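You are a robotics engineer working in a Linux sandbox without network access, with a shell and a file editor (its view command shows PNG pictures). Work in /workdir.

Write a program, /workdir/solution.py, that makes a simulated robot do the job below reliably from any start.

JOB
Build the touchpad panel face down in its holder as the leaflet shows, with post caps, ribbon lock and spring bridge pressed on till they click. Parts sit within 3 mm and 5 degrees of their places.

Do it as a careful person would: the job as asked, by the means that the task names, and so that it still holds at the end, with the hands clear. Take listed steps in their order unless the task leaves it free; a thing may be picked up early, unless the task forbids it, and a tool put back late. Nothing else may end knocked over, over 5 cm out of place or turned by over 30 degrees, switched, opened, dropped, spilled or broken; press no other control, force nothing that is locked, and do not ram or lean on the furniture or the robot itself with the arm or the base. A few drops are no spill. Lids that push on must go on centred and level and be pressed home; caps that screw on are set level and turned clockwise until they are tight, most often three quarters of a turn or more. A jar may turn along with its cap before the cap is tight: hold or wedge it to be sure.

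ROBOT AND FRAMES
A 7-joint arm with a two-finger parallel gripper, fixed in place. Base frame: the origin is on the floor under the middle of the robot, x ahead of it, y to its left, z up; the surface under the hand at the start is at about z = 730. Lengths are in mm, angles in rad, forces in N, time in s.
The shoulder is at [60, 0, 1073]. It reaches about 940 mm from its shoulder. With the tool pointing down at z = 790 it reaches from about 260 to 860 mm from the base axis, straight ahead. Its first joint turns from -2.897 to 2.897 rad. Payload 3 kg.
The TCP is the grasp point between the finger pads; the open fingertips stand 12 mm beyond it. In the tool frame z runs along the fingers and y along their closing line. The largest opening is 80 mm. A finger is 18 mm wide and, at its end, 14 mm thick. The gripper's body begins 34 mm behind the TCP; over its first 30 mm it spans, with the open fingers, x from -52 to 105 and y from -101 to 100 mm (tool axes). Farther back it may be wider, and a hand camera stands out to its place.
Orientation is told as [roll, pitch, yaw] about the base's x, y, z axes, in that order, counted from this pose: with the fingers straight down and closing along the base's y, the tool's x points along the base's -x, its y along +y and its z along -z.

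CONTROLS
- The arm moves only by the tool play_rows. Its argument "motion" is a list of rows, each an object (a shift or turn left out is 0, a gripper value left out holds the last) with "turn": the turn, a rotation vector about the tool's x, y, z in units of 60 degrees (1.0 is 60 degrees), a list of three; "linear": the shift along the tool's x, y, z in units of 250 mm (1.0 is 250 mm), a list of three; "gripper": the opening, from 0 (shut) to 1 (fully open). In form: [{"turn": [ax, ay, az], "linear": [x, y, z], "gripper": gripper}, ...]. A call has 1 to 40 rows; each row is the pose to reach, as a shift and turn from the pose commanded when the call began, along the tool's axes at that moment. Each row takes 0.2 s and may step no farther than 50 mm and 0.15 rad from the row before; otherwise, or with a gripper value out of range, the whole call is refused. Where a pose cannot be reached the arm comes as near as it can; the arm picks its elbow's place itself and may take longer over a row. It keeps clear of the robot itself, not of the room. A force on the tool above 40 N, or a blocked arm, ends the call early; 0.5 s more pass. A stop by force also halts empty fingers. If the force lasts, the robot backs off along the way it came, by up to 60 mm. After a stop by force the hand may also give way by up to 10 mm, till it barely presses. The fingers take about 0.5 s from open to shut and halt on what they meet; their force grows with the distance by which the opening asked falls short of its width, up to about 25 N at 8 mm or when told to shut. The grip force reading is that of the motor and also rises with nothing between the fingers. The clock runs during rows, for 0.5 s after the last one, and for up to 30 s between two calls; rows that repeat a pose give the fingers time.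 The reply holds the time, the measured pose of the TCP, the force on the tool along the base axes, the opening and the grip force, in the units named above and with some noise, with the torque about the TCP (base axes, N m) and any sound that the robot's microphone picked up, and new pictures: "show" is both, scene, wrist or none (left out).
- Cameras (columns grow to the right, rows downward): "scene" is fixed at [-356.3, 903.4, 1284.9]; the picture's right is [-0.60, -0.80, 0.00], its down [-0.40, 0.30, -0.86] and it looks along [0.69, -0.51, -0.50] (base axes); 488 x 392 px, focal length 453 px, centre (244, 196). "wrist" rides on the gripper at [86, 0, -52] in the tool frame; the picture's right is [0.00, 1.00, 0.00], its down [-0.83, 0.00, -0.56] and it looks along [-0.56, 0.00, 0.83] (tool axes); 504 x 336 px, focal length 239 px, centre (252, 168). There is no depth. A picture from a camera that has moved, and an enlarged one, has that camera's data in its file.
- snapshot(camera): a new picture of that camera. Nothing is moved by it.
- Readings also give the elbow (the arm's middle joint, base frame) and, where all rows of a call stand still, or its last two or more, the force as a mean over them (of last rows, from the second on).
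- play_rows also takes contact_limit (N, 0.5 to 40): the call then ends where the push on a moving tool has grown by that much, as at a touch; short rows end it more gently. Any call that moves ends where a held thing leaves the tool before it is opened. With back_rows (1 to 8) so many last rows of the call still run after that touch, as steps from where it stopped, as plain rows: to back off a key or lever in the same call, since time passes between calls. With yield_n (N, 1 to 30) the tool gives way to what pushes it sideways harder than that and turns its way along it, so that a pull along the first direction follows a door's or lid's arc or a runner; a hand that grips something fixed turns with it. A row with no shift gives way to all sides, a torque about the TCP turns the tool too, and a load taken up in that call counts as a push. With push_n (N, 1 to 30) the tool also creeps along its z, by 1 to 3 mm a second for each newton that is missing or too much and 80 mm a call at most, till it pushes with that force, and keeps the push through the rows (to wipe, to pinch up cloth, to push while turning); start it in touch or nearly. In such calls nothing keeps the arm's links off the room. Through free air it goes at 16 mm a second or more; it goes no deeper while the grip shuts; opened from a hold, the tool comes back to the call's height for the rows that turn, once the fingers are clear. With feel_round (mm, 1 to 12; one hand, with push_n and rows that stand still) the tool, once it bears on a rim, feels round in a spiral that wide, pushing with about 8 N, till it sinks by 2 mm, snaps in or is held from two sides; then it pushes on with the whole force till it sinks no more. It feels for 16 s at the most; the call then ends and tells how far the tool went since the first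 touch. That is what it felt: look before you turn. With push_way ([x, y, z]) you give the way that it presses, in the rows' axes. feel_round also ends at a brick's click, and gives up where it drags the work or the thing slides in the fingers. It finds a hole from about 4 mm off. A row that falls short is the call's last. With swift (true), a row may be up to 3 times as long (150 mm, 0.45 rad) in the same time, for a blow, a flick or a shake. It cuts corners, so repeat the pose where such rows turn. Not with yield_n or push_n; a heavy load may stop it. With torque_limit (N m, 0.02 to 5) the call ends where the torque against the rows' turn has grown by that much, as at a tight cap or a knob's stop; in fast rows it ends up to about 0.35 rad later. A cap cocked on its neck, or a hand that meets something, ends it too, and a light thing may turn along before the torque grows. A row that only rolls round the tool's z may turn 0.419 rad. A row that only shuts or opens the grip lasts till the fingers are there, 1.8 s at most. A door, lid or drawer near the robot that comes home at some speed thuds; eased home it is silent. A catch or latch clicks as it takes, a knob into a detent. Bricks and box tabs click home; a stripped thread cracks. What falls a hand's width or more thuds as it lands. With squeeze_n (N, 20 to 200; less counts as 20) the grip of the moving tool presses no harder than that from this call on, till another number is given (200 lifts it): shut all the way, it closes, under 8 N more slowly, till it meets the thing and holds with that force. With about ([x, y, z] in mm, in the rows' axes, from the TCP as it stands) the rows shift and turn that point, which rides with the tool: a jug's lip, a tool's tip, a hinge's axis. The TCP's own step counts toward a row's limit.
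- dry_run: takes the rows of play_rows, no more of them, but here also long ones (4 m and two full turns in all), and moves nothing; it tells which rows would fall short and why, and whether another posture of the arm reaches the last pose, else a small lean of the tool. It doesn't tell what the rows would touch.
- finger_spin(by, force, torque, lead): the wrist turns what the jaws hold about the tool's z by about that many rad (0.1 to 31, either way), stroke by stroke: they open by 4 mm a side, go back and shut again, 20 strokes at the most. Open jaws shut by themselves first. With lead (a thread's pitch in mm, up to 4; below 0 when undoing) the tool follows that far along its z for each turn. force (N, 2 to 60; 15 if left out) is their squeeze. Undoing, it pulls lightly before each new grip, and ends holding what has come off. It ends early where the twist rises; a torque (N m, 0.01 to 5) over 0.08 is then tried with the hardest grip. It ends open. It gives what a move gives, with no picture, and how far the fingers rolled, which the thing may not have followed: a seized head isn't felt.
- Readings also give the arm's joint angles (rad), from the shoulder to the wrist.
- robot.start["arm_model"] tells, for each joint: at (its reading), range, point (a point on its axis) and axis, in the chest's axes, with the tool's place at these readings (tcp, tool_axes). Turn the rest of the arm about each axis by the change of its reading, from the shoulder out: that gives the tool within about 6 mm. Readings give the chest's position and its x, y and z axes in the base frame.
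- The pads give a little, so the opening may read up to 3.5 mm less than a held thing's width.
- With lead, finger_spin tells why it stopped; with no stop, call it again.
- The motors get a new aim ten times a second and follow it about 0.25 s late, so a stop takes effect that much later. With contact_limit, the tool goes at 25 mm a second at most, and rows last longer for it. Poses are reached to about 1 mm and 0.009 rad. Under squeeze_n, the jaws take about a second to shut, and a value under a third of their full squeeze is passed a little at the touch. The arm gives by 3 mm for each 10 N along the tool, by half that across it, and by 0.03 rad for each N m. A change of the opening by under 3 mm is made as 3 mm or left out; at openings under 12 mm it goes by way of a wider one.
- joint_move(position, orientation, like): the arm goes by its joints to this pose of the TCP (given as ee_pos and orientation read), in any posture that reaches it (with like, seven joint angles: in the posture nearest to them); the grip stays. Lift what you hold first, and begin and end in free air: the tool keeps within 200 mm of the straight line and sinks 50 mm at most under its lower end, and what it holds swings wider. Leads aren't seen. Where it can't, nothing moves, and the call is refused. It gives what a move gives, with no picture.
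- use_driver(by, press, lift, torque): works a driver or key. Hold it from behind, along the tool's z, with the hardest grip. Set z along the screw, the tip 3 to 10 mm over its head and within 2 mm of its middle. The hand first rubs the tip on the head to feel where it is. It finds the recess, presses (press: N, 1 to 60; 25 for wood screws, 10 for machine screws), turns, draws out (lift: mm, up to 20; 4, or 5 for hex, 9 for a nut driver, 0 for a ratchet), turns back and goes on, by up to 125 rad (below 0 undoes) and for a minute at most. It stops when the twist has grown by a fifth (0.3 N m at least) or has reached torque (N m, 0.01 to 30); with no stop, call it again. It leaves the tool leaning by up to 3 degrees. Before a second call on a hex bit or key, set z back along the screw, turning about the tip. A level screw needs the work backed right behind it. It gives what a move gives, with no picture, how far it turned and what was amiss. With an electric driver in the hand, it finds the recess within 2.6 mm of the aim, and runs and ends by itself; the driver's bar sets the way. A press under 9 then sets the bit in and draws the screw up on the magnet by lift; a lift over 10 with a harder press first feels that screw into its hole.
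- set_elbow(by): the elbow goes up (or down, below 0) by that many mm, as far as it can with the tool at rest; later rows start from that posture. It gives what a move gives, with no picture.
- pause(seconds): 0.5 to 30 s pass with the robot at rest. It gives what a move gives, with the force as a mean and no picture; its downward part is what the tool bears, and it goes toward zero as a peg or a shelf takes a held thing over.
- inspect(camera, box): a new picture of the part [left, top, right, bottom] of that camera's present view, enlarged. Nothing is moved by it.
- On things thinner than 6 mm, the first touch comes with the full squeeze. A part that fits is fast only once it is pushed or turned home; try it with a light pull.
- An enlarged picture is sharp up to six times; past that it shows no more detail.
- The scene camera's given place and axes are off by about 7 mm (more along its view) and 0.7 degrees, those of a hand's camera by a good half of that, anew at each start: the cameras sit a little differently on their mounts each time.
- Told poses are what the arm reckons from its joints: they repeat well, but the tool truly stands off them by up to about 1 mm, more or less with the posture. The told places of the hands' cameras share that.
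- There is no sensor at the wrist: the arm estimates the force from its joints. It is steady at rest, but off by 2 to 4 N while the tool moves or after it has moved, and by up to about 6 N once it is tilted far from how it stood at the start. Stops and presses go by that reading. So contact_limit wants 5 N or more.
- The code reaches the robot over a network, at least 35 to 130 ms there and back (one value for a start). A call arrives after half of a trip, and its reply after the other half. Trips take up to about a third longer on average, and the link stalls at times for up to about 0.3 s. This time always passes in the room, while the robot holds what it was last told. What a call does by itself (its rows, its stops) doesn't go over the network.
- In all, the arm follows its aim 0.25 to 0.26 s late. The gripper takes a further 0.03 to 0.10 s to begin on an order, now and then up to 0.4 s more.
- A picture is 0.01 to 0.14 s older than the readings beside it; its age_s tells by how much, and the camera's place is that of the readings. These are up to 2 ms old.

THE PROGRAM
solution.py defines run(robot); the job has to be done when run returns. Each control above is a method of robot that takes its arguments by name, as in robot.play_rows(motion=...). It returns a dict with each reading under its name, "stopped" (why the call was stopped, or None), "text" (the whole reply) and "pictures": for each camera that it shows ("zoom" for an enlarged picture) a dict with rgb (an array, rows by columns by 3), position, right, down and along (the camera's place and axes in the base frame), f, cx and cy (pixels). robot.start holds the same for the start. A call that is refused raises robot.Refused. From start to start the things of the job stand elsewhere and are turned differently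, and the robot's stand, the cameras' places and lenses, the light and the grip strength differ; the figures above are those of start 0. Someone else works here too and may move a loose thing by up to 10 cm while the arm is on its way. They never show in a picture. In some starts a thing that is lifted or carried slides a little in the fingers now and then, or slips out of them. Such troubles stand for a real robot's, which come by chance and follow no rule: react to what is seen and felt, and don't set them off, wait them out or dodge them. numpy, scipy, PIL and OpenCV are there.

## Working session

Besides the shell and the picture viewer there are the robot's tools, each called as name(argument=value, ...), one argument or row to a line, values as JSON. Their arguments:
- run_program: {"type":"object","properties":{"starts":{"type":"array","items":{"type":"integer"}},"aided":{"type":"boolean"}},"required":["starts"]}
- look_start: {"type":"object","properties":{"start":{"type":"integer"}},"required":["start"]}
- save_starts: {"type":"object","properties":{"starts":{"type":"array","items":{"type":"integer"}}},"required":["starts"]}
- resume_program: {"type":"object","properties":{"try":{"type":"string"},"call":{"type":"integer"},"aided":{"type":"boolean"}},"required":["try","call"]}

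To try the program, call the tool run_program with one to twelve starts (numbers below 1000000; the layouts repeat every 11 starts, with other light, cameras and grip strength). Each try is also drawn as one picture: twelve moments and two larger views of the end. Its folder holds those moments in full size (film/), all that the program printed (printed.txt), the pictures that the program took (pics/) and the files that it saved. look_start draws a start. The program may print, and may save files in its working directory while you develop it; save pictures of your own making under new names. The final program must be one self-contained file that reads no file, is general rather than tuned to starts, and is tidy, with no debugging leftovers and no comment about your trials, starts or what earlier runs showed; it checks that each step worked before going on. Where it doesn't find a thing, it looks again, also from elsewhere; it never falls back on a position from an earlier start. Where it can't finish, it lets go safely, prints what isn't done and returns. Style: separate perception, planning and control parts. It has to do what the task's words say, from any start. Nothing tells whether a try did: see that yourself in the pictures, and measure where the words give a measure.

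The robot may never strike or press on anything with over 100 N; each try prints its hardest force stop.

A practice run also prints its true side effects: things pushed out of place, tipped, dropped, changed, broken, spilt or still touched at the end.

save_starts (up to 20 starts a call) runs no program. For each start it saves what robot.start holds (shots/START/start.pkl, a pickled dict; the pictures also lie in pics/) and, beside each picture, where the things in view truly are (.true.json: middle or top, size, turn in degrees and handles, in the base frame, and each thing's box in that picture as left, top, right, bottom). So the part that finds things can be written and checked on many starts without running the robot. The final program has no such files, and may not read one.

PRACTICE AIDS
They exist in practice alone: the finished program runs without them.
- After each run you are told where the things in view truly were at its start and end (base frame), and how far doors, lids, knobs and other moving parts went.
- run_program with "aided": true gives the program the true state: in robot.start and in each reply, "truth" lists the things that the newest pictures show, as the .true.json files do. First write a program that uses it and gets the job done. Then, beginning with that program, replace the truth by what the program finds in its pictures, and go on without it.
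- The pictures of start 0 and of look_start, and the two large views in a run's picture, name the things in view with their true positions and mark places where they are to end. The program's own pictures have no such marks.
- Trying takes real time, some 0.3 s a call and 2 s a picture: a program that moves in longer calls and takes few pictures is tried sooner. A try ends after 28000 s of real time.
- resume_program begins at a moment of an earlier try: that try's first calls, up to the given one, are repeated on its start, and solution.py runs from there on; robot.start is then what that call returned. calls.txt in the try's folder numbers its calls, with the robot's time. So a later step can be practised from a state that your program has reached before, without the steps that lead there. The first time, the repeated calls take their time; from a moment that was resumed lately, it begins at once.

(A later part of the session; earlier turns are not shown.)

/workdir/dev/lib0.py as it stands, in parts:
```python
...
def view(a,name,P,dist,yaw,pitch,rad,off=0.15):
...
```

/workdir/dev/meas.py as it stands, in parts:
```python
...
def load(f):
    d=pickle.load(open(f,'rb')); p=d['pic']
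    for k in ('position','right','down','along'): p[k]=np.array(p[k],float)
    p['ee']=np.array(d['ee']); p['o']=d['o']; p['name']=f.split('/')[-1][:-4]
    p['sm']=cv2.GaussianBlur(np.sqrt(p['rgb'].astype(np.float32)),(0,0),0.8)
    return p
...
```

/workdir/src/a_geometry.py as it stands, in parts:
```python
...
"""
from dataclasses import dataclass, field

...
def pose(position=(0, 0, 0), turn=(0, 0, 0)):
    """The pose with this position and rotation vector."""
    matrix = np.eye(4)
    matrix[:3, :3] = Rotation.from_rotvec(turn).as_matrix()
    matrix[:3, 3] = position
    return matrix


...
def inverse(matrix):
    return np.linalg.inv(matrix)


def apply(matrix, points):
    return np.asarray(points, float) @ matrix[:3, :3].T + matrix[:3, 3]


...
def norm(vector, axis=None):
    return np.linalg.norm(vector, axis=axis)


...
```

```bash
cd /workdir; cat solution.py; cat dev/lib0.py; cat dev/meas.py; cat dev/m.py
```

```text
import numpy as np, pickle, cv2
from scipy.spatial.transform import Rotation as Rot
R0=np.diag([-1.,1.,-1.])
def R_of(o): return Rot.from_euler('xyz',o).as_matrix()@R0
def o_of(R): return Rot.from_matrix(R@R0.T).as_euler('xyz')
def down(yaw,pitch=0.): return Rot.from_euler('z',yaw).as_matrix()@Rot.from_euler('y',pitch).as_matrix()@R0
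class Arm:
    def __init__(s,robot):
        s.r=robot; s.last=robot.start; s.sync(); s.n=0
    def sync(s):
        s.p=np.array(s.last['ee_pos'],float); s.R=R_of(s.last['orientation'])
    def go(s,p,R=None,grip=None,step=40.,hold=1,**kw):
        p=np.array(p,float); R=s.R if R is None else R
        d=s.R.T@(p-s.p); rv=Rot.from_matrix(s.R.T@R).as_rotvec()
        n=int(max(1,np.ceil(np.linalg.norm(d)/step),np.ceil(np.linalg.norm(rv)/0.14)))
        rows=[]
        for i in list(range(1,n+1))+[n]*hold:
            row={'linear':(d*i/n/250).tolist(),'turn':(rv*i/n/(np.pi/3)).tolist()}
            if grip is not None: row['gripper']=grip/80
            rows.append(row)
        s.last=s.r.play_rows(motion=rows,**kw)
        if s.last['stopped']: print('STOP',s.last['stopped'])
        s.sync()
        return s.last
    def snap(s,name,cam='wrist',box=None):
        r=s.r.snapshot(camera=cam) if box is None else s.r.inspect(camera=cam,box=box)
        pic=list(r['pictures'].values())[0]
        pickle.dump(dict(pic=pic,truth=r.get('truth'),ee=s.last['ee_pos'],o=s.last['orientation']),open(name+'.pkl','wb'))
        cv2.imwrite(name+'.png',pic['rgb'][:,:,::-1])
        return r
CAM_P=np.array([86.,0,-52]); 
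CAM_A=np.array([-0.5621,0,0.8271])
def proj(pic,P):
    d=np.array(P,float)-pic['position']; z=d@pic['along']
    return np.stack([pic['cx']+pic['f']*(d@pic['right'])/z, pic['cy']+pic['f']*(d@pic['down'])/z],-1)
def backproj(pic,uv,z):
    uv=np.array(uv,float)
    d=np.array(pic['along'])+((uv[...,0:1]-pic['cx'])*pic['right']+(uv[...,1:2]-pic['cy'])*pic['down'])/pic['f']
    return pic['position']+d*((z-pic['position'][2])/d[...,2:3])
def view(a,name,P,dist,yaw,pitch,rad,off=0.15):
    R=down(yaw,pitch)
    dirn=Rot.from_euler('y',off).as_matrix()@CAM_A
    c=np.array(P)-dist*(R@dirn)
    p=c-R@CAM_P
    a.go(p,R)
    u=np.array([252.,168-239*np.tan(off)])
    h=max(28,239*rad/dist)
    a.snap(name,box=[int(max(0,u[0]-1.5*h)),int(max(0,u[1]-h)),int(min(504,u[0]+1.5*h)),int(u[1]+h)])
    print(name,a.last['ee_pos'],a.last['orientation'],p.round(1))
def run(robot):
    a=Arm(robot)
    sc=robot.start['pictures']['scene']
    for k in ('position','right','down','along'): sc[k]=np.array(sc[k],float)
    def jm(p,yaw,q):
        t=a.last['time_s']; a.last=robot.joint_move(position=list(p),orientation=[0,0,yaw],like=q); a.sync(); print(round(a.last['time_s']-t,1),a.last['ee_pos'],a.last['orientation'],a.last['joint angles'])
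    P=np.array([430.,400,900])
    d=P-sc['position']; az=np.arctan2(d[1],d[0])
    for i,y in enumerate((az+np.pi/2,az+np.pi)):
        jm(P,y,[.82,.2,0,2.2,0,.7,.82-y])
        u=proj(sc,P+[0,0,130]); a.snap(f'hand{i}','scene',[int(u[0]-125),int(u[1]-100),int(u[0]+125),int(u[1]+100)])
    jm([600,-200,850],-0.3,[-.35,.2,0,2.2,0,.7,0])
    jm([603,-200,850],-0.3,[-.35,.2,0,2.2,0,.7,0])
    jm([450,100,850],2.5,[.2,.2,0,2.2,0,.7,-2.3])
    print(a.last['text'])
import numpy as np, pickle, cv2
from scipy.spatial.transform import Rotation as Rot
R0=np.diag([-1.,1.,-1.])
def R_of(o): return Rot.from_euler('xyz',o).as_matrix()@R0
def o_of(R): return Rot.from_matrix(R@R0.T).as_euler('xyz')
def down(yaw,pitch=0.): return Rot.from_euler('z',yaw).as_matrix()@Rot.from_euler('y',pitch).as_matrix()@R0
class Arm:
    def __init__(s,robot):
        s.r=robot; s.last=robot.start; s.sync(); s.n=0
    def sync(s):
        s.p=np.array(s.last['ee_pos'],float); s.R=R_of(s.last['orientation'])
    def go(s,p,R=None,grip=None,step=40.,hold=1,**kw):
        p=np.array(p,float); R=s.R if R is None else R
        d=s.R.T@(p-s.p); rv=Rot.from_matrix(s.R.T@R).as_rotvec()
        n=int(max(1,np.ceil(np.linalg.norm(d)/step),np.ceil(np.linalg.norm(rv)/0.14)))
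        rows=[]
        for i in list(range(1,n+1))+[n]*hold:
            row={'linear':(d*i/n/250).tolist(),'turn':(rv*i/n/(np.pi/3)).tolist()}
            if grip is not None: row['gripper']=grip/80
            rows.append(row)
        s.last=s.r.play_rows(motion=rows,**kw)
        if s.last['stopped']: print('STOP',s.last['stopped'])
        s.sync()
        return s.last
    def snap(s,name,cam='wrist',box=None):
        r=s.r.snapshot(camera=cam) if box is None else s.r.inspect(camera=cam,box=box)
        pic=list(r['pictures'].values())[0]
        pickle.dump(dict(pic=pic,truth=r.get('truth'),ee=s.last['ee_pos'],o=s.last['orientation']),open(name+'.pkl','wb'))
        cv2.imwrite(name+'.png',pic['rgb'][:,:,::-1])
        return r
CAM_P=np.array([86.,0,-52]); 
CAM_A=np.array([-0.5621,0,0.8271])
def proj(pic,P):
    d=np.array(P,float)-pic['position']; z=d@pic['along']
    return np.stack([pic['cx']+pic['f']*(d@pic['right'])/z, pic['cy']+pic['f']*(d@pic['down'])/z],-1)
def backproj(pic,uv,z):
    uv=np.array(uv,float)
    d=np.array(pic['along'])+((uv[...,0:1]-pic['cx'])*pic['right']+(uv[...,1:2]-pic['cy'])*pic['down'])/pic['f']
    return pic['position']+d*((z-pic['position'][2])/d[...,2:3])
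def view(a,name,P,dist,yaw,pitch,rad,off=0.15):
    R=down(yaw,pitch)
    dirn=Rot.from_euler('y',off).as_matrix()@CAM_A
    c=np.array(P)-dist*(R@dirn)
    p=c-R@CAM_P
    a.go(p,R)
    u=np.array([252.,168-239*np.tan(off)])
    h=max(28,239*rad/dist)
    a.snap(name,box=[int(max(0,u[0]-1.5*h)),int(max(0,u[1]-h)),int(min(504,u[0]+1.5*h)),int(u[1]+h)])
    print(name,a.last['ee_pos'],a.last['orientation'],p.round(1))
import sys; sys.path.insert(0,'/workdir/dev')
from lib0 import *
from scipy.ndimage import map_coordinates, gaussian_filter
from scipy.optimize import least_squares
def load(f):
    d=pickle.load(open(f,'rb')); p=d['pic']
    for k in ('position','right','down','along'): p[k]=np.array(p[k],float)
    p['ee']=np.array(d['ee']); p['o']=d['o']; p['name']=f.split('/')[-1][:-4]
    p['sm']=cv2.GaussianBlur(np.sqrt(p['rgb'].astype(np.float32)),(0,0),0.8)
    return p
def corr(p,h):
    "h: dx,dy,dz (camera axes), rx,ry,rz, df"
    C=np.stack([p['right'],p['down'],p['along']],1)
    q=dict(p); q['position']=p['position']+C@h[:3]
    C=C@Rot.from_rotvec(h[3:6]).as_matrix()
    q['right'],q['down'],q['along']=C.T; 
    k=1+(h[6] if len(h)>6 else 0); q['f']=p['f']*k
    return q
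def seg(a,b,n=12,m=0.08):
    a,b=np.array(a,float),np.array(b,float); t=np.linspace(m,1-m,n)[:,None]
    return np.hstack([a+(b-a)*t,np.tile((b-a)/np.linalg.norm(b-a),(n,1))])
def rect(cx,cy,lx,ly,z,n=12):
    c=[(cx+sx*lx/2,cy+sy*ly/2,z) for sx,sy in((-1,-1),(1,-1),(1,1),(-1,1))]
    return np.vstack([seg(c[i],c[(i+1)%4],n) for i in range(4)])
def circ(cx,cy,d,z,n=20):
    t=np.arange(n)*2*np.pi/n
    return np.stack([cx+d/2*np.cos(t),cy+d/2*np.sin(t),z+0*t,-np.sin(t),np.cos(t),0*t],1)
def place(E,pose):
    R=Rot.from_euler('z',pose[3]).as_matrix()
    return E[:,:3]@R.T+pose[:3], E[:,3:]@R.T
def match(p,P,T,rad):
    u=proj(p,P); t=proj(p,P+0.1*T)-u; t/=np.linalg.norm(t,axis=1)[:,None]; n=np.stack([t[:,1],-t[:,0]],1)
    s=np.arange(-rad-1,rad+1.01,0.5)
    prof=0
    for k in(-1.5,0,1.5):
        q=u[:,None]+n[:,None]*s[None,:,None]+k*t[:,None]-0.5
        prof=prof+cv2.remap(p['sm'],q[...,0].astype(np.float32),q[...,1].astype(np.float32),cv2.INTER_LINEAR)/3
    g=np.linalg.norm(prof[:,2:]-prof[:,:-2],axis=2); s=s[1:-1]
    i=np.argmax((g*np.exp(-0.5*(s/rad)**2))[:,1:-1],1)+1; r=np.arange(len(i))
    a,b,c=g[r,i-1],g[r,i],g[r,i+1]
    off=s[i]+0.25*np.clip((a-c)/np.minimum(a-2*b+c,-1e-6),-1,1)
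    H,W=p['rgb'].shape[:2]
    ok=(u[:,0]>rad+2)&(u[:,0]<W-rad-2)&(u[:,1]>rad+2)&(u[:,1]<H-rad-2)&(b>0.12)&(b>=a)&(b>=c)
    return u+n*off[:,None],n,ok
def fit(pics,model,par,free,rads=(12,8,5,3,2,2),prior={},verbose=True):
    "model(par,pic)->(P,T); par dict; h0..h6 in par"
    par=dict(par)
    def cam(p,par): return corr(p,np.array([par[f'h{i}'] for i in range(7)]))
    for rad in rads:
        M=[match(cam(p,par),*model(par,p),rad) for p in pics]
        x0=np.array([par[k] for k in free])
        def res(x):
            q=dict(par); q.update(zip(free,x)); o=[]
            for p,(m,n,ok) in zip(pics,M):
                o.append(((proj(cam(p,q),model(q,p)[0])-m)*n).sum(1)[ok])
            o.append(np.array([(q[k]-v[0])/v[1] for k,v in prior.items()]))
            return np.concatenate(o)
        r=least_squares(res,x0,loss='cauchy',f_scale=max(0.4,rad/4),x_scale='jac',max_nfev=30)
        par.update(zip(free,r.x))
    if verbose: print('med res',np.median(abs(res(r.x))).round(3),{k:round(float(par[k]),4 if k in('h3','h4','h5','h6','yaw') else 2) for k in free})
    return par
def draw(pics,model,par,out,nc=3,sc=1):
    L=[]
    for p in pics:
        im=cv2.resize(p['rgb'][:,:,::-1].copy(),None,fx=sc,fy=sc,interpolation=cv2.INTER_CUBIC)
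        for u in proj(corr(p,np.array([par[f'h{i}'] for i in range(7)])),model(par,p)[0]):
            if abs(u).max()<2000: cv2.circle(im,(int((u[0]*sc-.5)*16),int((u[1]*sc-.5)*16)),12,(255,0,255),-1,cv2.LINE_AA,4)
        L.append(im)
    while len(L)%nc: L.append(L[0]*0)
    cv2.imwrite(out,np.vstack([np.hstack(L[i:i+nc]) for i in range(0,len(L),nc)]))
def topart(p,uv,z,pose,h=np.zeros(7)):
    P=backproj(corr(p,h),uv,z); return ((P-pose[:3])@Rot.from_euler('z',pose[3]).as_matrix()).round(1)
def tri(obs,h,pose):
    A=np.zeros((3,3));b=np.zeros(3)
    for p,uv in obs:
        q=corr(p,h); d=backproj(q,uv,0)-q['position']; d/=np.linalg.norm(d); M=np.eye(3)-np.outer(d,d); A+=M; b+=M@q['position']
    P=np.linalg.solve(A,b); return ((P-pose[:3])@Rot.from_euler('z',pose[3]).as_matrix()).round(1)
import sys,cv2,numpy as np
# usage: m.py out ncol scale files...
out,nc,sc=sys.argv[1],int(sys.argv[2]),float(sys.argv[3])
L=[cv2.imread(f) for f in sys.argv[4:]]
h=max(l.shape[0] for l in L); w=max(l.shape[1] for l in L)
M=np.zeros((h*((len(L)+nc-1)//nc),w*nc,3),np.uint8)
for i,l in enumerate(L):
    l=l.copy(); cv2.putText(l,sys.argv[4+i].split('/')[-1][:-4],(3,14),0,0.45,(0,255,255),1)
    M[i//nc*h:i//nc*h+l.shape[0],i%nc*w:i%nc*w+l.shape[1]]=l
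if sc!=1: M=cv2.resize(M,None,fx=sc,fy=sc,interpolation=cv2.INTER_AREA if sc<1 else cv2.INTER_CUBIC)
cv2.imwrite(out,M)
```

View /workdir/start0/pics/000_scene.png

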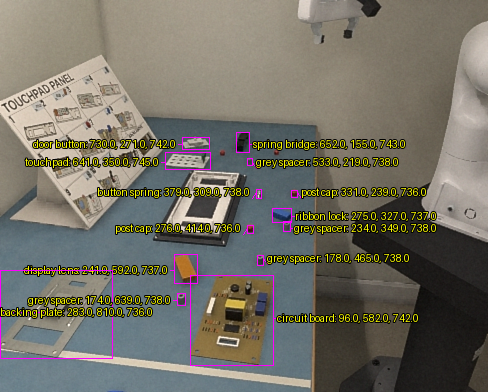

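```bash
cd /workdir; ls runs/006_start8 runs/007_start8 runs/009_start11 view; python3 -c "
import pickle
t=pickle.load(open('dev/truth.pkl','rb'))
for th in t[8]: print(th)
d=pickle.load(open('shots/0/start.pkl','rb'))
print(d.keys()); print(d['arm_model'])
"
```

```text
runs/006_start8:
board_a.pkl
board_a.png
board_b.pkl
board_b.png
board_top.pkl
board_top.png
bridge_a.pkl
bridge_a.png
bridge_b.pkl
bridge_b.png
bridge_top.pkl
bridge_top.png
button_a.pkl
button_a.png
button_b.pkl
button_b.png
button_top.pkl
button_top.png
calls.txt
cap_a.pkl
cap_a.png
cap_b.pkl
cap_b.png
cap_top.pkl
cap_top.png
film
film.png
frame_a0.pkl
frame_a0.png
frame_a1.pkl
frame_a1.png
frame_a2.pkl
frame_a2.png
frame_a3.pkl
frame_a3.png
frame_b0.pkl
frame_b0.png
frame_b1.pkl
frame_b1.png
frame_top.pkl
frame_top.png
frame_top0.pkl
frame_top0.png
frame_top1.pkl
frame_top1.png
frame_top2.pkl
frame_top2.png
frame_top3.pkl
frame_top3.png
lens_a.pkl
lens_a.png
lens_b.pkl
lens_b.png
lens_top.pkl
lens_top.png
lock_a.pkl
lock_a.png
lock_b.pkl
lock_b.png
lock_top.pkl
lock_top.png
pad_a.pkl
pad_a.png
pad_b.pkl
pad_b.png
pad_top.pkl
pad_top.png
pics
plate_a.pkl
plate_a.png
plate_b.pkl
plate_b.png
plate_top.pkl
plate_top.png
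printed.txt
solution.py
spacer_a.pkl
spacer_a.png
spacer_b.pkl
spacer_b.png
spacer_top.pkl
spacer_top.png
spring_a.pkl
spring_a.png
spring_b.pkl
spring_b.png
spring_top.pkl
spring_top.png

runs/007_start8:
board_low.pkl
board_low.png
button_low.pkl
button_low.png
calls.txt
film
film.png
fing0.pkl
fing0.png
fing14.pkl
fing14.png
fing30.pkl
fing30.png
fing_scene.pkl
fing_scene.png
frame_low.pkl
frame_low.png
frame_low2.pkl
frame_low2.png
lens_low.pkl
lens_low.png
pad_low.pkl
pad_low.png
pad_low2.pkl
pad_low2.png
pics
plate_low.pkl
plate_low.png
printed.txt
solution.py

runs/009_start11:
calls.txt
film
film.png
pics
printed.txt
solution.py
survey.pkl

view:
a.png
b.png
c.png
fit_board.png
fit_bridge.png
fit_button.png
fit_frame.png
fit_pad.png
fit_plate.png
leaf.png
m_scene.png
m_wrist.png
{'name': 'display lens', 'centre': [462.0, 498.0, 737.0], 'size': [26.0, 66.0, 14.0], 'yaw': 158.0, 'tilt': 0, 'foot_top_z': [730.0, 744.0], 'box': [79, 327, 130, 353]}
{'name': 'touchpad', 'centre': [648.0, -140.0, 745.0], 'size': [106.0, 70.0, 31.0], 'yaw': 161.0, 'tilt': 0, 'foot_top_z': [730.0, 761.0], 'box': [305, 176, 353, 198]}
{'name': 'backing plate', 'centre': [663.0, 397.0, 736.0], 'size': [186.0, 104.0, 13.0], 'yaw': -170.0, 'tilt': 0, 'foot_top_z': [730.0, 743.0], 'box': [56, 233, 166, 294]}
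{'name': 'circuit board', 'centre': [483.0, 345.0, 742.0], 'size': [186.0, 104.0, 24.0], 'yaw': -86.0, 'tilt': 0, 'foot_top_z': [730.0, 754.0], 'box': [121, 263, 255, 340]}
{'name': 'grey spacer', 'centre': [455.0, -117.0, 738.0], 'size': [12.0, 12.0, 16.0], 'yaw': -112.0, 'tilt': 0, 'foot_top_z': [730.0, 746.0], 'box': [387, 213, 394, 222]}
{'name': 'grey spacer', 'centre': [476.0, -177.0, 738.0], 'size': [12.0, 12.0, 16.0], 'yaw': -133.0, 'tilt': 0, 'foot_top_z': [730.0, 746.0], 'box': [397, 201, 403, 211]}
{'name': 'grey spacer', 'centre': [439.0, 113.0, 738.0], 'size': [12.0, 12.0, 16.0], 'yaw': 57.0, 'tilt': 0, 'foot_top_z': [730.0, 746.0], 'box': [311, 252, 318, 263]}
{'name': 'grey spacer', 'centre': [482.0, -6.0, 738.0], 'size': [12.0, 12.0, 16.0], 'yaw': 120.0, 'tilt': 0, 'foot_top_z': [730.0, 746.0], 'box': [339, 224, 346, 234]}
{'name': 'door button', 'centre': [543.0, -130.0, 742.0], 'size': [42.0, 72.0, 25.0], 'yaw': 170.0, 'tilt': 0, 'foot_top_z': [730.0, 755.0], 'box': [341, 194, 380, 210]}
{'name': 'button spring', 'centre': [777.0, 45.0, 738.0], 'size': [14.0, 14.0, 16.0], 'yaw': -52.0, 'tilt': 0, 'foot_top_z': [730.0, 746.0], 'box': [228, 183, 234, 191]}
{'name': 'post cap', 'centre': [525.0, 15.0, 736.0], 'size': [14.0, 14.0, 12.0], 'yaw': 66.0, 'tilt': 0, 'foot_top_z': [730.0, 742.0], 'box': [315, 220, 323, 229]}
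{'name': 'post cap', 'centre': [483.0, -211.0, 736.0], 'size': [14.0, 14.0, 12.0], 'yaw': 89.0, 'tilt': 0, 'foot_top_z': [730.0, 742.0], 'box': [403, 198, 411, 205]}
{'name': 'post cap', 'centre': [545.0, 101.0, 736.0], 'size': [14.0, 14.0, 12.0], 'yaw': -120.0, 'tilt': 0, 'foot_top_z': [730.0, 742.0], 'box': [276, 229, 284, 238]}
{'name': 'post cap', 'centre': [776.0, 133.0, 736.0], 'size': [14.0, 14.0, 12.0], 'yaw': -79.0, 'tilt': 0, 'foot_top_z': [730.0, 742.0], 'box': [196, 195, 202, 202]}
{'name': 'ribbon lock', 'centre': [508.0, 152.0, 737.0], 'size': [20.0, 38.0, 14.0], 'yaw': 172.0, 'tilt': 0, 'foot_top_z': [730.0, 744.0], 'box': [261, 241, 284, 258]}
{'name': 'spring bridge', 'centre': [638.0, -268.0, 743.0], 'size': [22.0, 104.0, 26.0], 'yaw': -71.0, 'tilt': 0, 'foot_top_z': [730.0, 756.0], 'box': [346, 163, 391, 182]}
{'name': 'panel frame', 'centre': [654.0, 110.0, 753.0], 'size': [270.0, 116.0, 34.0], 'yaw': -90.0, 'tilt': 0, 'foot_top_z': [736.0, 770.0]}
{'name': 'blue plug', 'centre': [543.0, 613.0, 736.0], 'size': [12.0, 12.0, 36.0], 'yaw': -90.0, 'tilt': 90, 'foot_top_z': [730.0, 742.0]}
dict_keys(['stopped', 'text', 'time_s', 'ee_pos', 'orientation', 'wrist_force', 'moment', 'opening', 'grasp_force', 'joint angles', 'elbow', 'chest position', 'chest axes', 'pictures', 'arm_model'])
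{'at': [0.64822, -0.73391, -0.29304, 2.69252, -0.21171, 1.17007, 0.51191], 'range': [[-2.86234, 2.86234], [-1.72788, 1.72788], [-2.86234, 2.86234], [0.10472, 3.03687], [-2.86234, 2.86234], [-0.57596, 3.12414], [-3.64774, 2.07694]], 'point': [[60.0, 0.0, 0.0], [60.0, 0.0, 0.0], [-108.7, -127.8, 234.6], [-47.6, -111.4, 287.6], [296.6, 62.0, 211.8], [296.6, 62.0, 211.8], [373.3, 105.1, 104.8]], 'axis': [[0.0, 0.0, 1.0], [-0.6038, 0.7971, 0.0], [-0.5339, -0.4044, 0.7426], [-0.4071, 0.8926, 0.1935], [0.8027, 0.4507, -0.3905], [-0.4896, 0.8719, 0.0], [-0.0005, -0.0003, -1.0]], 'slides': [False, False, False, False, False, False, False], 'tcp': [373.3, 105.0, 4.8], 'tool_axes': [[-1.0, 0.0002, 0.0005], [0.0002, 1.0, -0.0003], [-0.0005, -0.0003, -1.0]]}
```

```bash
cd /workdir; python3 dev/m.py view/a.png 4 0.75 runs/006_start8/{pad,plate,board,button,lens,lock,bridge,spring}_{top,a}.png; python3 dev/m.py view/b.png 3 0.9 runs/006_start8/{cap,spacer}_{top,a}.png runs/006_start8/frame_{top,a0}.png runs/007_start8/fing{0,14,30}.png
```

```text
(no output)
```

View /workdir/view/a.png

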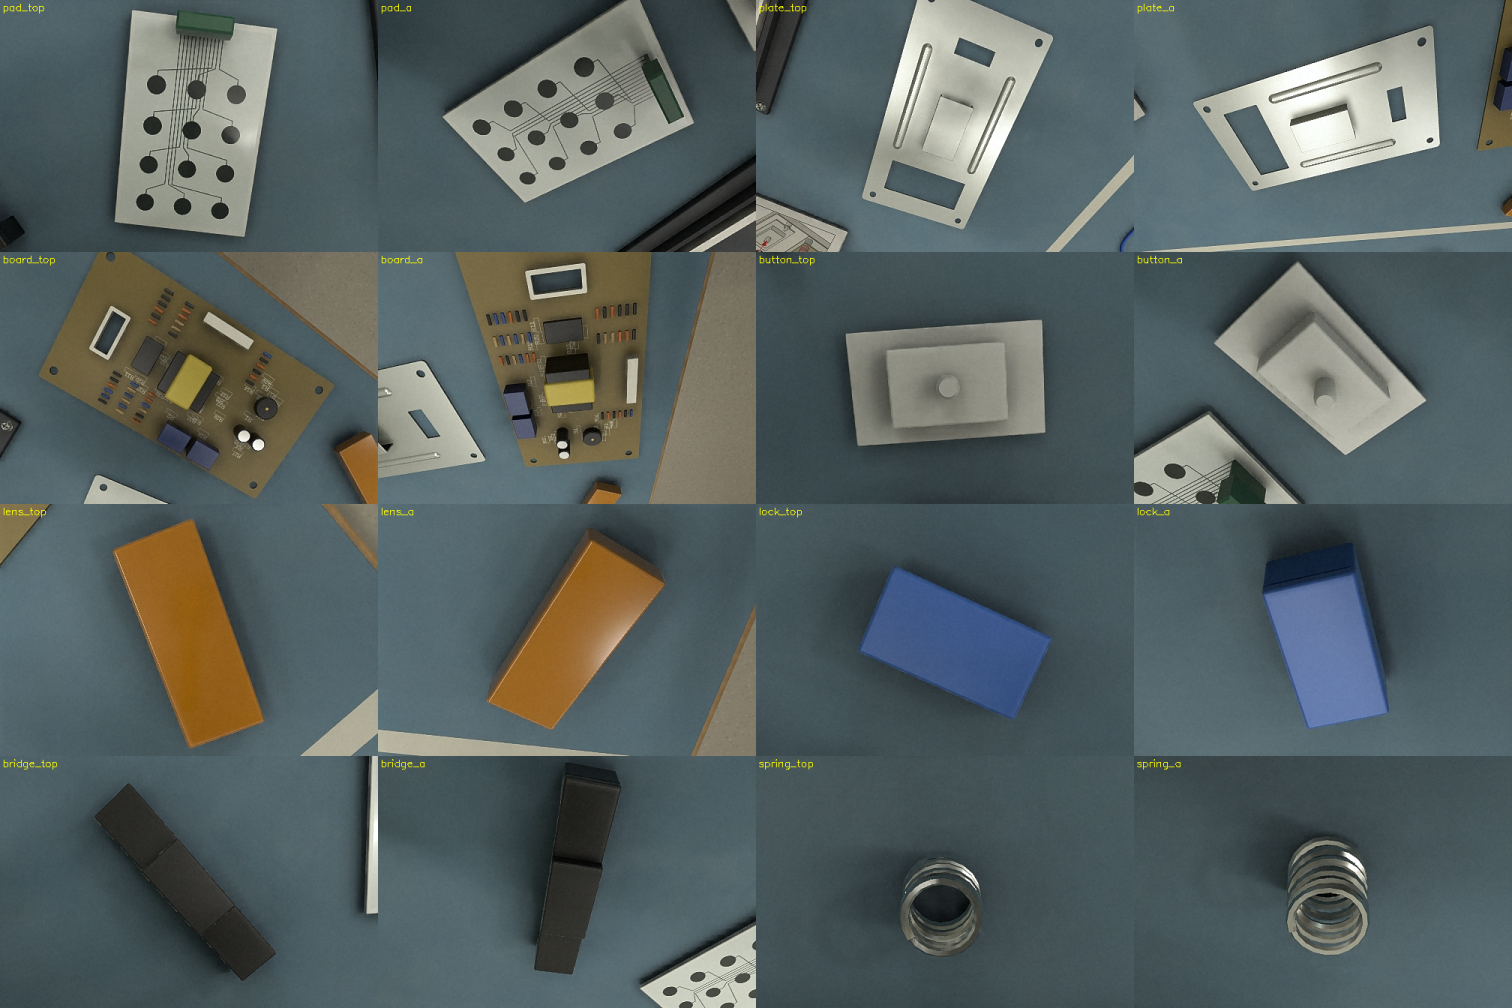

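View /workdir/view/b.png

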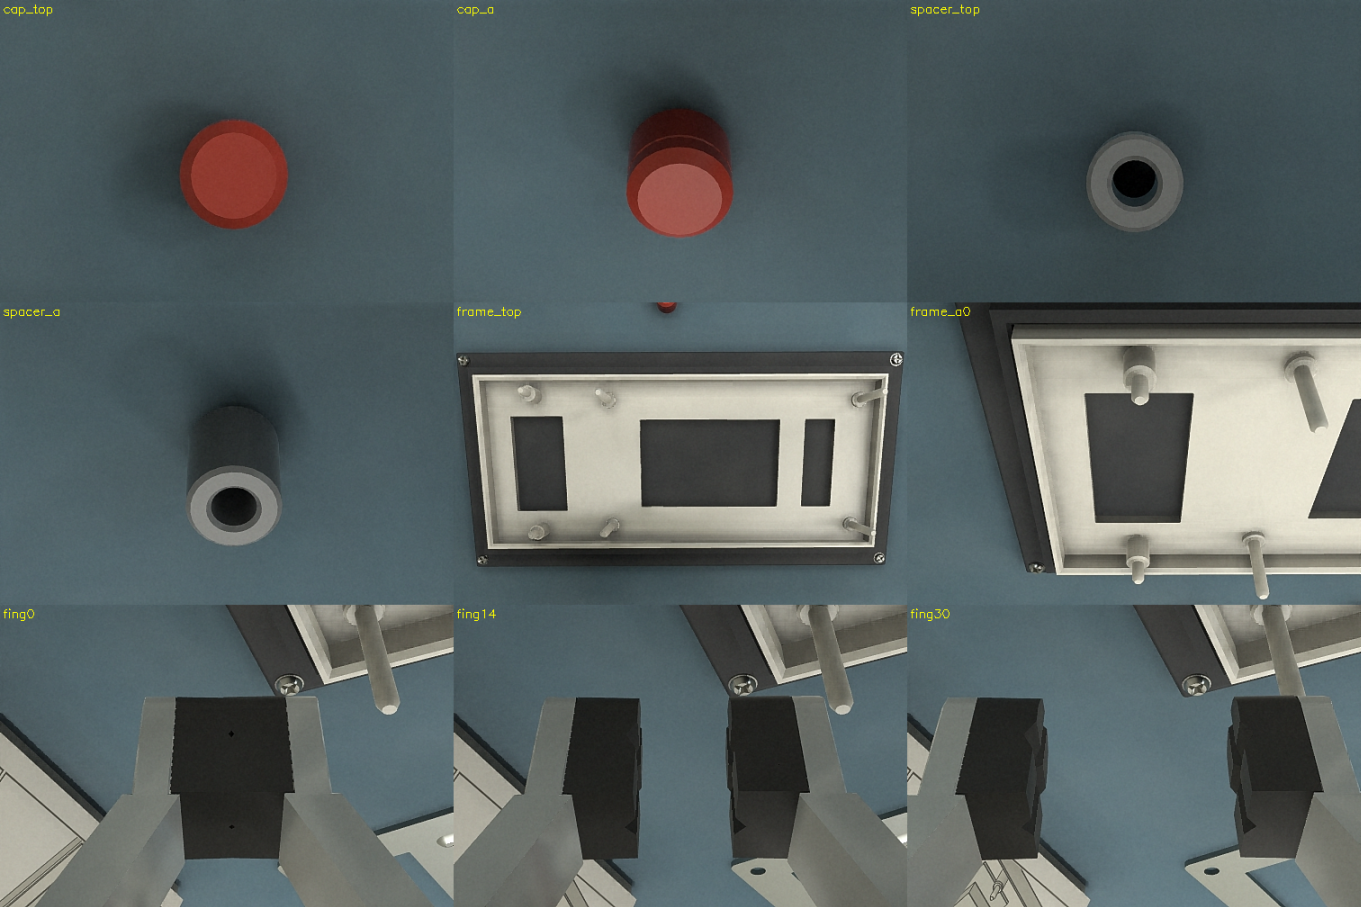

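```bash
cd /workdir; cat > src/b_shapes.py <<'EOF'

# ---------------------------------------------------------------------------
# Shapes: the edges and solids of things, with z up from their foot
# ---------------------------------------------------------------------------

UP = np.array([0.0, 0.0, 1.0])


@dataclass
class Outline:
    """A level rectangle, or a circle where only one size is given."""
    x: float
    y: float
    length: float
    width: float = None

    def corners(self, z, inset=0.0):
        if self.width is None:
            angles = np.linspace(0, 2 * np.pi, 32, endpoint=False)
            plan = (self.length / 2 - inset) * np.c_[np.cos(angles), np.sin(angles)]
        else:
            half = np.array([self.length, self.width]) / 2 - inset
            plan = half * [[-1, -1], [1, -1], [1, 1], [-1, 1]]
        return np.c_[plan + [self.x, self.y], np.full(len(plan), z)]


@dataclass
class Shape:
    """An edge row holds a point, its tangent, the normals of the two faces that
    meet there and whether it shows also when both of them are in view. A solid
    row holds the lowest and the highest corner and whether it is round."""
    edges: np.ndarray = field(default_factory=lambda: np.zeros((0, 13)))
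    solids: np.ndarray = field(default_factory=lambda: np.zeros((0, 7)))

    def __add__(self, other):
        return Shape(np.vstack([self.edges, other.edges]), np.vstack([self.solids, other.solids]))

    def moved(self, x=0.0, y=0.0, z=0.0):
        return Shape(self.edges + np.r_[x, y, z, np.zeros(10)], self.solids + [x, y, z, x, y, z, 0])

    def bulk(self):
        """The solids alone: they hide other edges but show none of their own."""
        return Shape(solids=self.solids)


def unit(vectors):
    return vectors / np.linalg.norm(vectors, axis=-1, keepdims=True)


def line(start, end, face_a, face_b, marked, step):
    count = int(np.clip(round(norm(end - start) / step), 1, 40))
    shares = (np.arange(count)[:, None] + 1.0) / (count + 1)
    rest = np.r_[unit(end - start), face_a, face_b, marked]
    return np.c_[start + shares * (end - start), np.tile(rest, (count, 1))]


def loft(outline, profile, marked=(), hollow=False, step=3.0):
    """The edges of a body with a profile of (inset, z) pairs. The rings whose
    numbers are marked show as creases too."""
    rings = [outline.corners(z, inset) for inset, z in profile]
    outward = np.cross(unit(np.roll(rings[0], -1, 0) - rings[0]), UP) * (-1 if hollow else 1)
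    faces = [np.tile(-UP, (len(outward), 1))]
    for (inset_a, z_a), (inset_b, z_b) in zip(profile, profile[1:]):
        faces.append(unit(outward * (z_b - z_a) + UP * (inset_b - inset_a) * (-1 if hollow else 1)))
    faces.append(np.tile(UP, (len(outward), 1)))
    rows = []
    for k, ring in enumerate(rings):
        for i, corner in enumerate(ring):
            rows.append(line(corner, ring[(i + 1) % len(ring)], faces[k][i], faces[k + 1][i], k in marked, step))
            if k and not hollow and corner[2] - rings[k - 1][i, 2] > 4:
                rows.append(line(rings[k - 1][i], corner, faces[k][i - 1], faces[k][i], False, min(step, 2)))
    return Shape(edges=np.vstack(rows))


def body(outline, low, high, bevel=0.0, foot_bevel=0.0, crease=False, step=3.0):
    profile = [(foot_bevel, low)] * (foot_bevel > 0) + [(0, low + foot_bevel), (0, high - bevel)]
    profile += [(bevel, high)] * (bevel > 0)
    shape = loft(outline, profile, [len(profile) - 1] * crease, step=step)
    shape.solids = np.r_[outline.corners(low).min(0), outline.corners(high).max(0), outline.width is None][None]
    return shape


def hole(outline, low, high, step=3.0):
    return loft(outline, [(0, low), (0, high)], hollow=True, step=step)


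def mark(outline, z, step=3.0):
    """A change of colour on a level face."""
    ring = outline.corners(z)
    return Shape(edges=np.vstack([line(a, b, UP, UP, True, step) for a, b in zip(ring, np.roll(ring, -1, 0))]))


def thinned(shape, keep_every):
    return Shape(shape.edges[::keep_every], shape.solids)


def together(shapes):
    return sum(shapes, Shape())
EOF
cat > src/d_vision.py <<'EOF'

# ---------------------------------------------------------------------------
# Perception: pictures, and fitting a shape's edges to them
# ---------------------------------------------------------------------------

class Picture:
    """A picture with its camera's pose, corrected by the mount's error."""

    def __init__(self, raw, mount):
        self.rgb = np.asarray(raw["rgb"])
        self.focal = raw["f"]
        self.centre = np.array([raw["cx"], raw["cy"]], float)
        self.told = pose(raw["position"])
        self.told[:3, :3] = Rotation.from_matrix(np.c_[raw["right"], raw["down"], raw["along"]]).as_matrix()
        self.camera = self.told @ mount
        self.smooth = cv2.GaussianBlur(self.rgb.astype(np.float32), (0, 0), 0.8)

    @property
    def eye(self):
        return self.camera[:3, 3]

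    def depth(self, points):
        return (points - self.eye) @ self.camera[:3, 2]

    def project(self, points):
        local = (np.asarray(points, float) - self.eye) @ self.camera[:3, :3]
        return self.centre + self.focal * local[..., :2] / np.maximum(local[..., 2:], 1e-3)

    def on_level(self, pixels, z):
        """The points at height z that these pixels show."""
        plan = (np.asarray(pixels, float) - self.centre) / self.focal
        rays = plan @ self.camera[:3, :2].T + self.camera[:3, 2]
        return self.eye + rays * (z - self.eye[2]) / rays[..., 2:]

    def holds(self, pixels, margin=0.0):
        return np.all((pixels > margin) & (pixels < np.array(self.rgb.shape[1::-1]) - margin), axis=-1)

    def flow(self, points, ways):
        """Pixels moved by each point for a unit step along its way."""
        return (self.project(points + 0.01 * ways) - self.project(points)) / 0.01

    @cached_property
    def slopes(self):
        """The products xx, xy and yy of the colour's slopes, relative to the brightness."""
        level = cv2.blur(self.smooth.mean(2), (5, 5))[..., None] + 25
        across = cv2.Sobel(self.smooth, -1, 1, 0, scale=0.125) / level
        along = cv2.Sobel(self.smooth, -1, 0, 1, scale=0.125) / level
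        return np.dstack([(across * across).sum(2), (across * along).sum(2), (along * along).sum(2)])


def sample(image, pixels):
    """The image's values at a two-dimensional array of pixels."""
    return cv2.remap(image, (pixels - 0.5).astype(np.float32), None, cv2.INTER_LINEAR,
                     borderMode=cv2.BORDER_REPLICATE)


def hidden(eye, points, solids, margin):
    """Which points the solids hide. A margin below 0 means the points' own solids."""
    low, high = solids[:, None, :3] - margin, solids[:, None, 3:6] + margin
    rays = points - eye + 1e-9
    near, far = np.sort([(low - eye) / rays, (high - eye) / rays], axis=0)
    offset = eye[:2] - (low + high)[..., :2] / 2
    radius = (high - low)[..., 0] / 2
    square = (rays[:, :2] ** 2).sum(1)
    middle = -(offset * rays[:, :2]).sum(2) / square
    spread = np.sqrt(np.maximum(middle ** 2 - ((offset ** 2).sum(2) - radius ** 2) / square, 0))
    is_round = solids[:, 6:] > 0
    enter = np.maximum(near.max(2), np.where(is_round, middle - spread, 0))
    leave = np.minimum(far.min(2), np.where(is_round, middle + spread, 1))
    blocks = (enter < leave) & (enter < 1)
    if margin < 0:
        blocks &= ~np.all((points > low + 2 * margin) & (points < high - 2 * margin), axis=2)
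    return blocks.any(0)


def unobstructed(picture, points, blockers, margin=0.7):
    """Which points are in the picture and not hidden by the (shape, pose) pairs."""
    clear = picture.holds(picture.project(points), 3) & (picture.depth(points) > 20)
    for shape, place in blockers:
        back = inverse(place)
        clear[clear] = ~hidden(apply(back, picture.eye), apply(back, points[clear]), shape.solids, margin)
    return clear


def visible_edges(picture, shape, place, blockers, most=360):
    """Points and tangents, in the shape's frame, of the edges that should show."""
    edges = shape.edges
    eye = apply(inverse(place), picture.eye)
    front_a, front_b = (((eye - edges[:, :3]) * edges[:, k:k + 3]).sum(1) > 0 for k in (6, 9))
    edges = edges[(front_a ^ front_b) | (front_a & (edges[:, 12] > 0))]
    edges = edges[unobstructed(picture, apply(place, edges[:, :3]), blockers)]
    edges = edges[~hidden(eye, edges[:, :3], shape.solids, -0.2)]
    edges = edges[::len(edges) // most + 1]
    return edges[:, :3], edges[:, 3:6]


def edge_frames(picture, place, points, tangents):
    """The edge points in the base frame, their pixels and their normals in the picture."""
    points = apply(place, points)
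    along = unit(picture.flow(points, tangents @ place[:3, :3].T) + 1e-9)
    return points, picture.project(points), along[:, ::-1] * [1, -1]


def twist_flow(picture, points, pivot):
    """Pixels moved by each point for a unit shift along, and turn about, the pivot's axes."""
    axes = pivot[:3, :3].T
    ways = [np.broadcast_to(axis, points.shape) for axis in axes]
    ways += [np.cross(axis, points - pivot[:3, 3]) for axis in axes]
    return np.stack([picture.flow(points, way) for way in ways], axis=2)


def edge_evidence(picture, pixels, normals):
    """From 0 to 1: how clearly an edge with each normal passes through each pixel."""
    xx, xy, yy = np.moveaxis(sample(picture.slopes, pixels), -1, 0)
    across = xx * normals[:, 0] ** 2 + 2 * xy * normals[:, 0] * normals[:, 1] + yy * normals[:, 1] ** 2
    strength = np.maximum(np.sqrt(np.abs(across)) - np.sqrt(np.abs(xx + yy - across)), 0)
    return strength / (strength + 0.06)


def best_twist(picture, pixels, normals, flow, spread):
    """Tries a grid of twists along the three loosest ways."""
    reach = np.sqrt((flow ** 2).sum(1).mean(0)) * spread * 2
    ways = [k for k in np.argsort(-reach)[:3] if reach[k] > 1.5]
    if not ways:
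        return np.zeros(6)
    ticks = [np.linspace(-2, 2, 2 * int(min(np.ceil(reach[k] / 1.3), 9)) + 1) for k in ways]
    grid = np.stack(np.meshgrid(*ticks), axis=-1).reshape(-1, len(ways))
    twists = np.zeros((len(grid), 6))
    twists[:, ways] = grid * spread[ways]
    some = slice(None, None, len(pixels) // 120 + 1)
    moved = pixels[some] + np.einsum("nij,kj->kni", flow[some], twists)
    scores = edge_evidence(picture, moved, normals[some]).mean(1) - 0.004 * (grid ** 2).sum(1)
    return twists[np.argmax(scores)]


def edge_offsets(picture, pixels, normals, radius):
    """How far along each normal the nearest clear edge lies, and whether there is one."""
    ticks = np.arange(-radius - 1, radius + 1.1, 0.5)
    across = pixels[:, None] + normals[:, None] * ticks[:, None]
    along = (normals[:, ::-1] * [1, -1])[:, None]
    profile = sum(sample(picture.smooth, across + k * along) for k in (-1, 0, 1)) / 3
    slope = norm(profile[:, 2:] - profile[:, :-2], axis=2)
    before, here, after, ticks = slope[:, :-2], slope[:, 1:-1], slope[:, 2:], ticks[2:-2]
    merit = here * ((here >= before) & (here > after)) * np.exp(-0.5 * (ticks / radius) ** 2)
    pick = np.arange(len(pixels)), merit.argmax(1)
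    bend = np.minimum(before[pick] - 2 * here[pick] + after[pick], -1e-6)
    offsets = ticks[pick[1]] + np.clip(0.25 * (before[pick] - after[pick]) / bend, -0.5, 0.5)
    return offsets, merit[pick] > 0.03 * (profile.mean((1, 2)) + 40)


@dataclass
class Sighting:
    """A fitted pose. Support is the share of the expected edges that were found there."""
    pose: np.ndarray
    support: float = 0.0
    count: int = 0
    information: np.ndarray = None


def fit(picture, shape, guess, spread, blockers=(), pivot=None):
    """Moves the shape from the guess onto the picture's edges. The spread tells how far
    off the guess may be, along and about the axes of the pivot (default: its own)."""
    pivot = guess if pivot is None else pivot
    spread = np.asarray(spread, float)
    held = inverse(pivot) @ guess
    twist = np.zeros(6)
    for stage, radius in enumerate((None, 4, 3, 2, 2, 1.5)):
        moved = pivot @ pose(twist[:3], twist[3:])
        if stage in (0, 1, 4):
            edges = visible_edges(picture, shape, moved @ held, blockers)
            if len(edges[0]) < 12:
                return Sighting(guess)
        points, pixels, normals = edge_frames(picture, moved @ held, *edges)
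        flow = twist_flow(picture, points, moved)
        if radius is None:
            twist = best_twist(picture, pixels, normals, flow, spread)
            continue
        offsets, found = edge_offsets(picture, pixels, normals, radius)
        rows = np.einsum("ni,nij->nj", normals, flow)
        noise = np.hypot(0.25, 0.1 * picture.focal / picture.depth(points))
        step = np.zeros(6)
        for _ in range(4):
            misses = offsets - rows @ step
            weights = found / (1 + (misses / np.maximum(radius / 4, noise)) ** 2) ** 2
            weights = weights / noise ** 2 * min(1, 30 / len(rows))
            information = rows.T @ (rows * weights[:, None])
            step = np.linalg.solve(information + np.diag(spread ** -2),
                                   rows.T @ (weights * offsets) - twist / spread ** 2)
        twist = twist + step
    support = np.mean(found & (np.abs(offsets - rows @ step) < 0.6 + 1.5 * noise))
    return Sighting(pivot @ pose(twist[:3], twist[3:]) @ held, support, len(rows), information)
EOF
sed -i 's/^from dataclasses import dataclass, field/from dataclasses import dataclass, field\nfrom functools import cached_property/' src/a_geometry.py
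cat dev/f1.py | head -40; cat dev/f3.py | head -60; python3 -c "
import pickle;print(pickle.load(open('dev/par8.pkl','rb')))"; python3 --version; python3 -c "import cv2,numpy,scipy;print(cv2.__version__,numpy.__version__,scipy.__version__)"
```

```text
from meas import *
import glob
D='/workdir/runs/006_start8/'
pics=[load(f) for f in sorted(glob.glob(D+'frame*.pkl'))]
par=dict(x=655,y=111,z=736,yaw=-np.pi/2,zf=3,bx=97.5,bl=35,bw=64.5,px=-20,pl=95.5,pw=59.5,lx=-95,ll=20,lw=59.5,L=270,W=116,zr=10,p1=-120,p2=48,py=43,pz=34,pd=3.5,qx=97.5,qy=46,qz=22,qd=3.5,**{f'h{i}':0 for i in range(7)})
def model(q,p,posts=False):
    E=[rect(q['bx'],0,q['bl'],q['bw'],q['zf']),rect(q['px'],0,q['pl'],q['pw'],q['zf']),rect(q['lx'],0,q['ll'],q['lw'],q['zf'])]
    return place(np.vstack(E),np.array([q['x'],q['y'],q['z'],q['yaw']]))
H=[f'h{i}' for i in range(6)]
tops=[p for p in pics if 'top' in p['name']]
par=fit(tops,model,par,['x','y','yaw','z'],rads=(20,12,8,5))
pr={'h0':(0,4),'h1':(0,4),'h2':(0,4),'h3':(0,.01),'h4':(0,.01),'h5':(0,.01)}
par=fit(pics,model,par,['x','y','yaw','z']+H,rads=(20,12,8,5),prior=pr)
par=fit(pics,model,par,['x','y','yaw','z','bx','bl','bw','pl','pw','lx','ll','lw']+H,rads=(5,3,2,2),prior=pr)
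par2=fit(pics,model,par,['x','y','yaw','z','bx','bl','bw','pl','pw','lx','ll','lw','h6']+H,rads=(3,2,2),prior=pr)
draw(pics,model,par,'/workdir/view/a.png')
pickle.dump(par,open('par8.pkl','wb'))
from meas import *
import glob
D='/workdir/runs/006_start8/';D2='/workdir/runs/007_start8/'
par0=pickle.load(open('par8.pkl','rb')); Hh={f'h{i}':par0[f'h{i}'] for i in range(7)}
def P_(q): return np.array([q['x'],q['y'],q['z'],q['yaw']])
def local(q,p):
    return Rot.from_euler('z',-q['yaw']).apply(p['position']-P_(q)[:3])
def sil(q,p,cx,cy,d,z0,z1,n=8):
    c=local(q,p); v=np.array([c[0]-cx,c[1]-cy]); L=np.linalg.norm(v); a=np.arctan2(v[1],v[0]); b=np.arccos(min(1,d/2/L))
    return np.vstack([seg((cx+d/2*np.cos(a+s*b),cy+d/2*np.sin(a+s*b),z0),(cx+d/2*np.cos(a+s*b),cy+d/2*np.sin(a+s*b),z1),n) for s in(-1,1)])
def vert(cx,cy,lx,ly,z0,z1,n=5):
    return np.vstack([seg((cx+sx*lx/2,cy+sy*ly/2,z0),(cx+sx*lx/2,cy+sy*ly/2,z1),n) for sx in(-1,1) for sy in(-1,1)])
def G(n,*ex): return [load(D+n+s+'.pkl') for s in('_top','_a','_b')]+[load(D2+e+'.pkl') for e in ex]
XY=['x','y','yaw']
import sys
w=sys.argv[1]
if w=='frame':
    pics=[load(f) for f in sorted(glob.glob(D+'frame*.pkl'))+sorted(glob.glob(D2+'frame*.pkl'))]
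    par=dict(par0); par.update(p1=-121,p2=49,pz=34,qx=99,qy=47,qz=22,zr=12,L=270,W=116,cz=5,cd=10,sd=11,sz=14,pdd=5,wt=2.5)
    def model(q,p):
        E=[rect(0,0,q['L'],q['W'],q['zr'],20)]
        for s in(-1,1):
            for x in(q['p1'],q['p2']): E+=[circ(x,s*q['py'],q['pd'],q['pz'],10),circ(x,s*q['py'],q['cd'],q['cz']),sil(q,p,x,s*q['py'],q['pdd'],14,31)]
            E+=[circ(q['qx'],s*q['qy'],q['qd'],q['qz'],10),circ(q['qx'],s*q['qy'],q['sd'],q['sz'])]
        return place(np.vstack(E),P_(q))
    par=fit(pics,model,par,['p1','p2','py','pz','pd','qx','qy','qz','qd','zr','L','W','cz','cd','sd','sz','pdd'],rads=(6,4,3,2,2))
    draw([pics[i] for i in(0,3,4,5,11,12)],model,par,'/workdir/view/a.png',3,1.3)
if w=='plate':
    pics=G('plate','plate_low')
    par=dict(Hh,x=663,y=397,z=730,yaw=np.radians(-170),t=1.2,L=186,W=104,hx=85,hy=43,hd=7,wx=-60,wl=29,ww=69,sx=61.5,sl=12,sw=30,gx=0,gl=48,gw=24,gz=13)
    def model(q,p):
        E=[rect(0,0,q['L'],q['W'],q['t']),rect(q['wx'],0,q['wl'],q['ww'],q['t']),rect(q['sx'],0,q['sl'],q['sw'],q['t']),rect(q['gx'],0,q['gl'],q['gw'],q['gz'])]+[circ(a*q['hx'],b*q['hy'],q['hd'],q['t']) for a in(-1,1) for b in(-1,1)]
        return place(np.vstack(E),P_(q))
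    par=fit(pics,model,par,XY,rads=(8,5))
    par=fit(pics,model,par,XY+'t L W hx hy hd wx wl ww sx sl sw gx gl gw gz'.split(),rads=(6,4,3,2,2))
    draw(pics,model,par,'/workdir/view/a.png',2,1.3)
if w=='board':
    pics=G('board','board_low')
    par=dict(Hh,x=483,y=345,z=730,yaw=np.radians(-86),t=1.6,L=186,W=104,hx=85,hy=43,hd=7,sx=61.5,sl=13,sw=34,sz=5,il=8,iw=28,gx=-1,gl=32,gw=27,gz=22,yl=19,yw=28,yz=24)
    def model(q,p):
        E=[rect(0,0,q['L'],q['W'],q['t']),rect(q['sx'],0,q['sl'],q['sw'],q['sz']),rect(q['sx'],0,q['il'],q['iw'],q['sz']),rect(q['gx'],0,q['gl'],q['gw'],q['gz']),rect(q['gx'],0,q['yl'],q['yw'],q['yz'])]+[circ(a*q['hx'],b*q['hy'],q['hd'],q['t']) for a in(-1,1) for b in(-1,1)]
        return place(np.vstack(E),P_(q))
    par=fit(pics,model,par,XY,rads=(8,5))
    par=fit(pics,model,par,XY+'t L W hx hy hd sx sl sw sz il iw gx gl gw gz yl yw yz'.split(),rads=(6,4,3,2,2))
    draw(pics,model,par,'/workdir/view/a.png',2,1.3)
if w=='pad':
    pics=G('pad','pad_low','button_low')
    par=dict(Hh,x=648,y=-140,z=730,yaw=np.radians(161),t=5,L=106,W=70,d0=-40,dd=9,tx=45.5,tl=5,tw=23,tz=30)
    def model(q,p):
        E=[rect(0,0,q['L'],q['W'],q['t']),rect(q['tx'],0,q['tl'],q['tw'],q['tz'])]+[circ(q['d0']+20*i,20*j,q['dd'],q['t']) for i in range(4) for j in(-1,0,1)]
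        return place(np.vstack(E),P_(q))
    par=fit(pics,model,par,XY,rads=(12,8,5))
    par=fit(pics,model,par,XY+'t L W d0 dd tx tl tw tz'.split(),rads=(8,6,4,3,2,2))
    draw(pics,model,par,'/workdir/view/a.png',3,1.3)
    h=np.array([Hh[f'h{i}'] for i in range(7)])
    bl=pics[4]
    for uv in [(318,47),(447,62),(316,113),(450,127),(303,124),(466,129),(305,205),(471,205),(325,199),(312,209)]:
        q=corr(bl,h); o=Rot.from_euler('z',-par['yaw']).apply(q['position']-P_(par)[:3]); d=Rot.from_euler('z',-par['yaw']).apply(backproj(q,uv,0)-q['position'])
        print(uv,[(o+d*(x-o[0])/d[0]).round(1) for x in (47,49)])
if w=='button':
{'x': np.float64(653.1588693898532), 'y': np.float64(111.71435254934977), 'z': np.float64(736.0112005082276), 'yaw': np.float64(-1.5710637663760094), 'zf': 3, 'bx': np.float64(98.94335873494356), 'bl': np.float64(35.70618822223681), 'bw': np.float64(65.60652589351379), 'px': -20, 'pl': np.float64(96.79306793280053), 'pw': np.float64(60.6821977873368), 'lx': np.float64(-95.94370735595065), 'll': np.float64(20.714377270598185), 'lw': np.float64(60.658558078677004), 'L': 270, 'W': 116, 'zr': 10, 'p1': -120, 'p2': 48, 'py': 43, 'pz': 34, 'pd': 3.5, 'qx': 97.5, 'qy': 46, 'qz': 22, 'qd': 3.5, 'h0': np.float64(-0.974362926859578), 'h1': np.float64(-2.6203167187631276), 'h2': np.float64(-2.769208133968754), 'h3': np.float64(-0.0037425108092918884), 'h4': np.float64(0.004774372737233149), 'h5': np.float64(0.0018466478447999482), 'h6': 0}
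Python 3.13.15
4.12.0 2.3.5 1.16.1
```

```bash
cd /workdir; python3 dev/m.py view/a.png 3 1 runs/007_start8/{board,button,lens,pad,plate}_low.png runs/007_start8/pad_low2.png runs/006_start8/{bridge_b,lock_b}.png shots/3/pics/000_wrist.png
```

```text
(no output)
```

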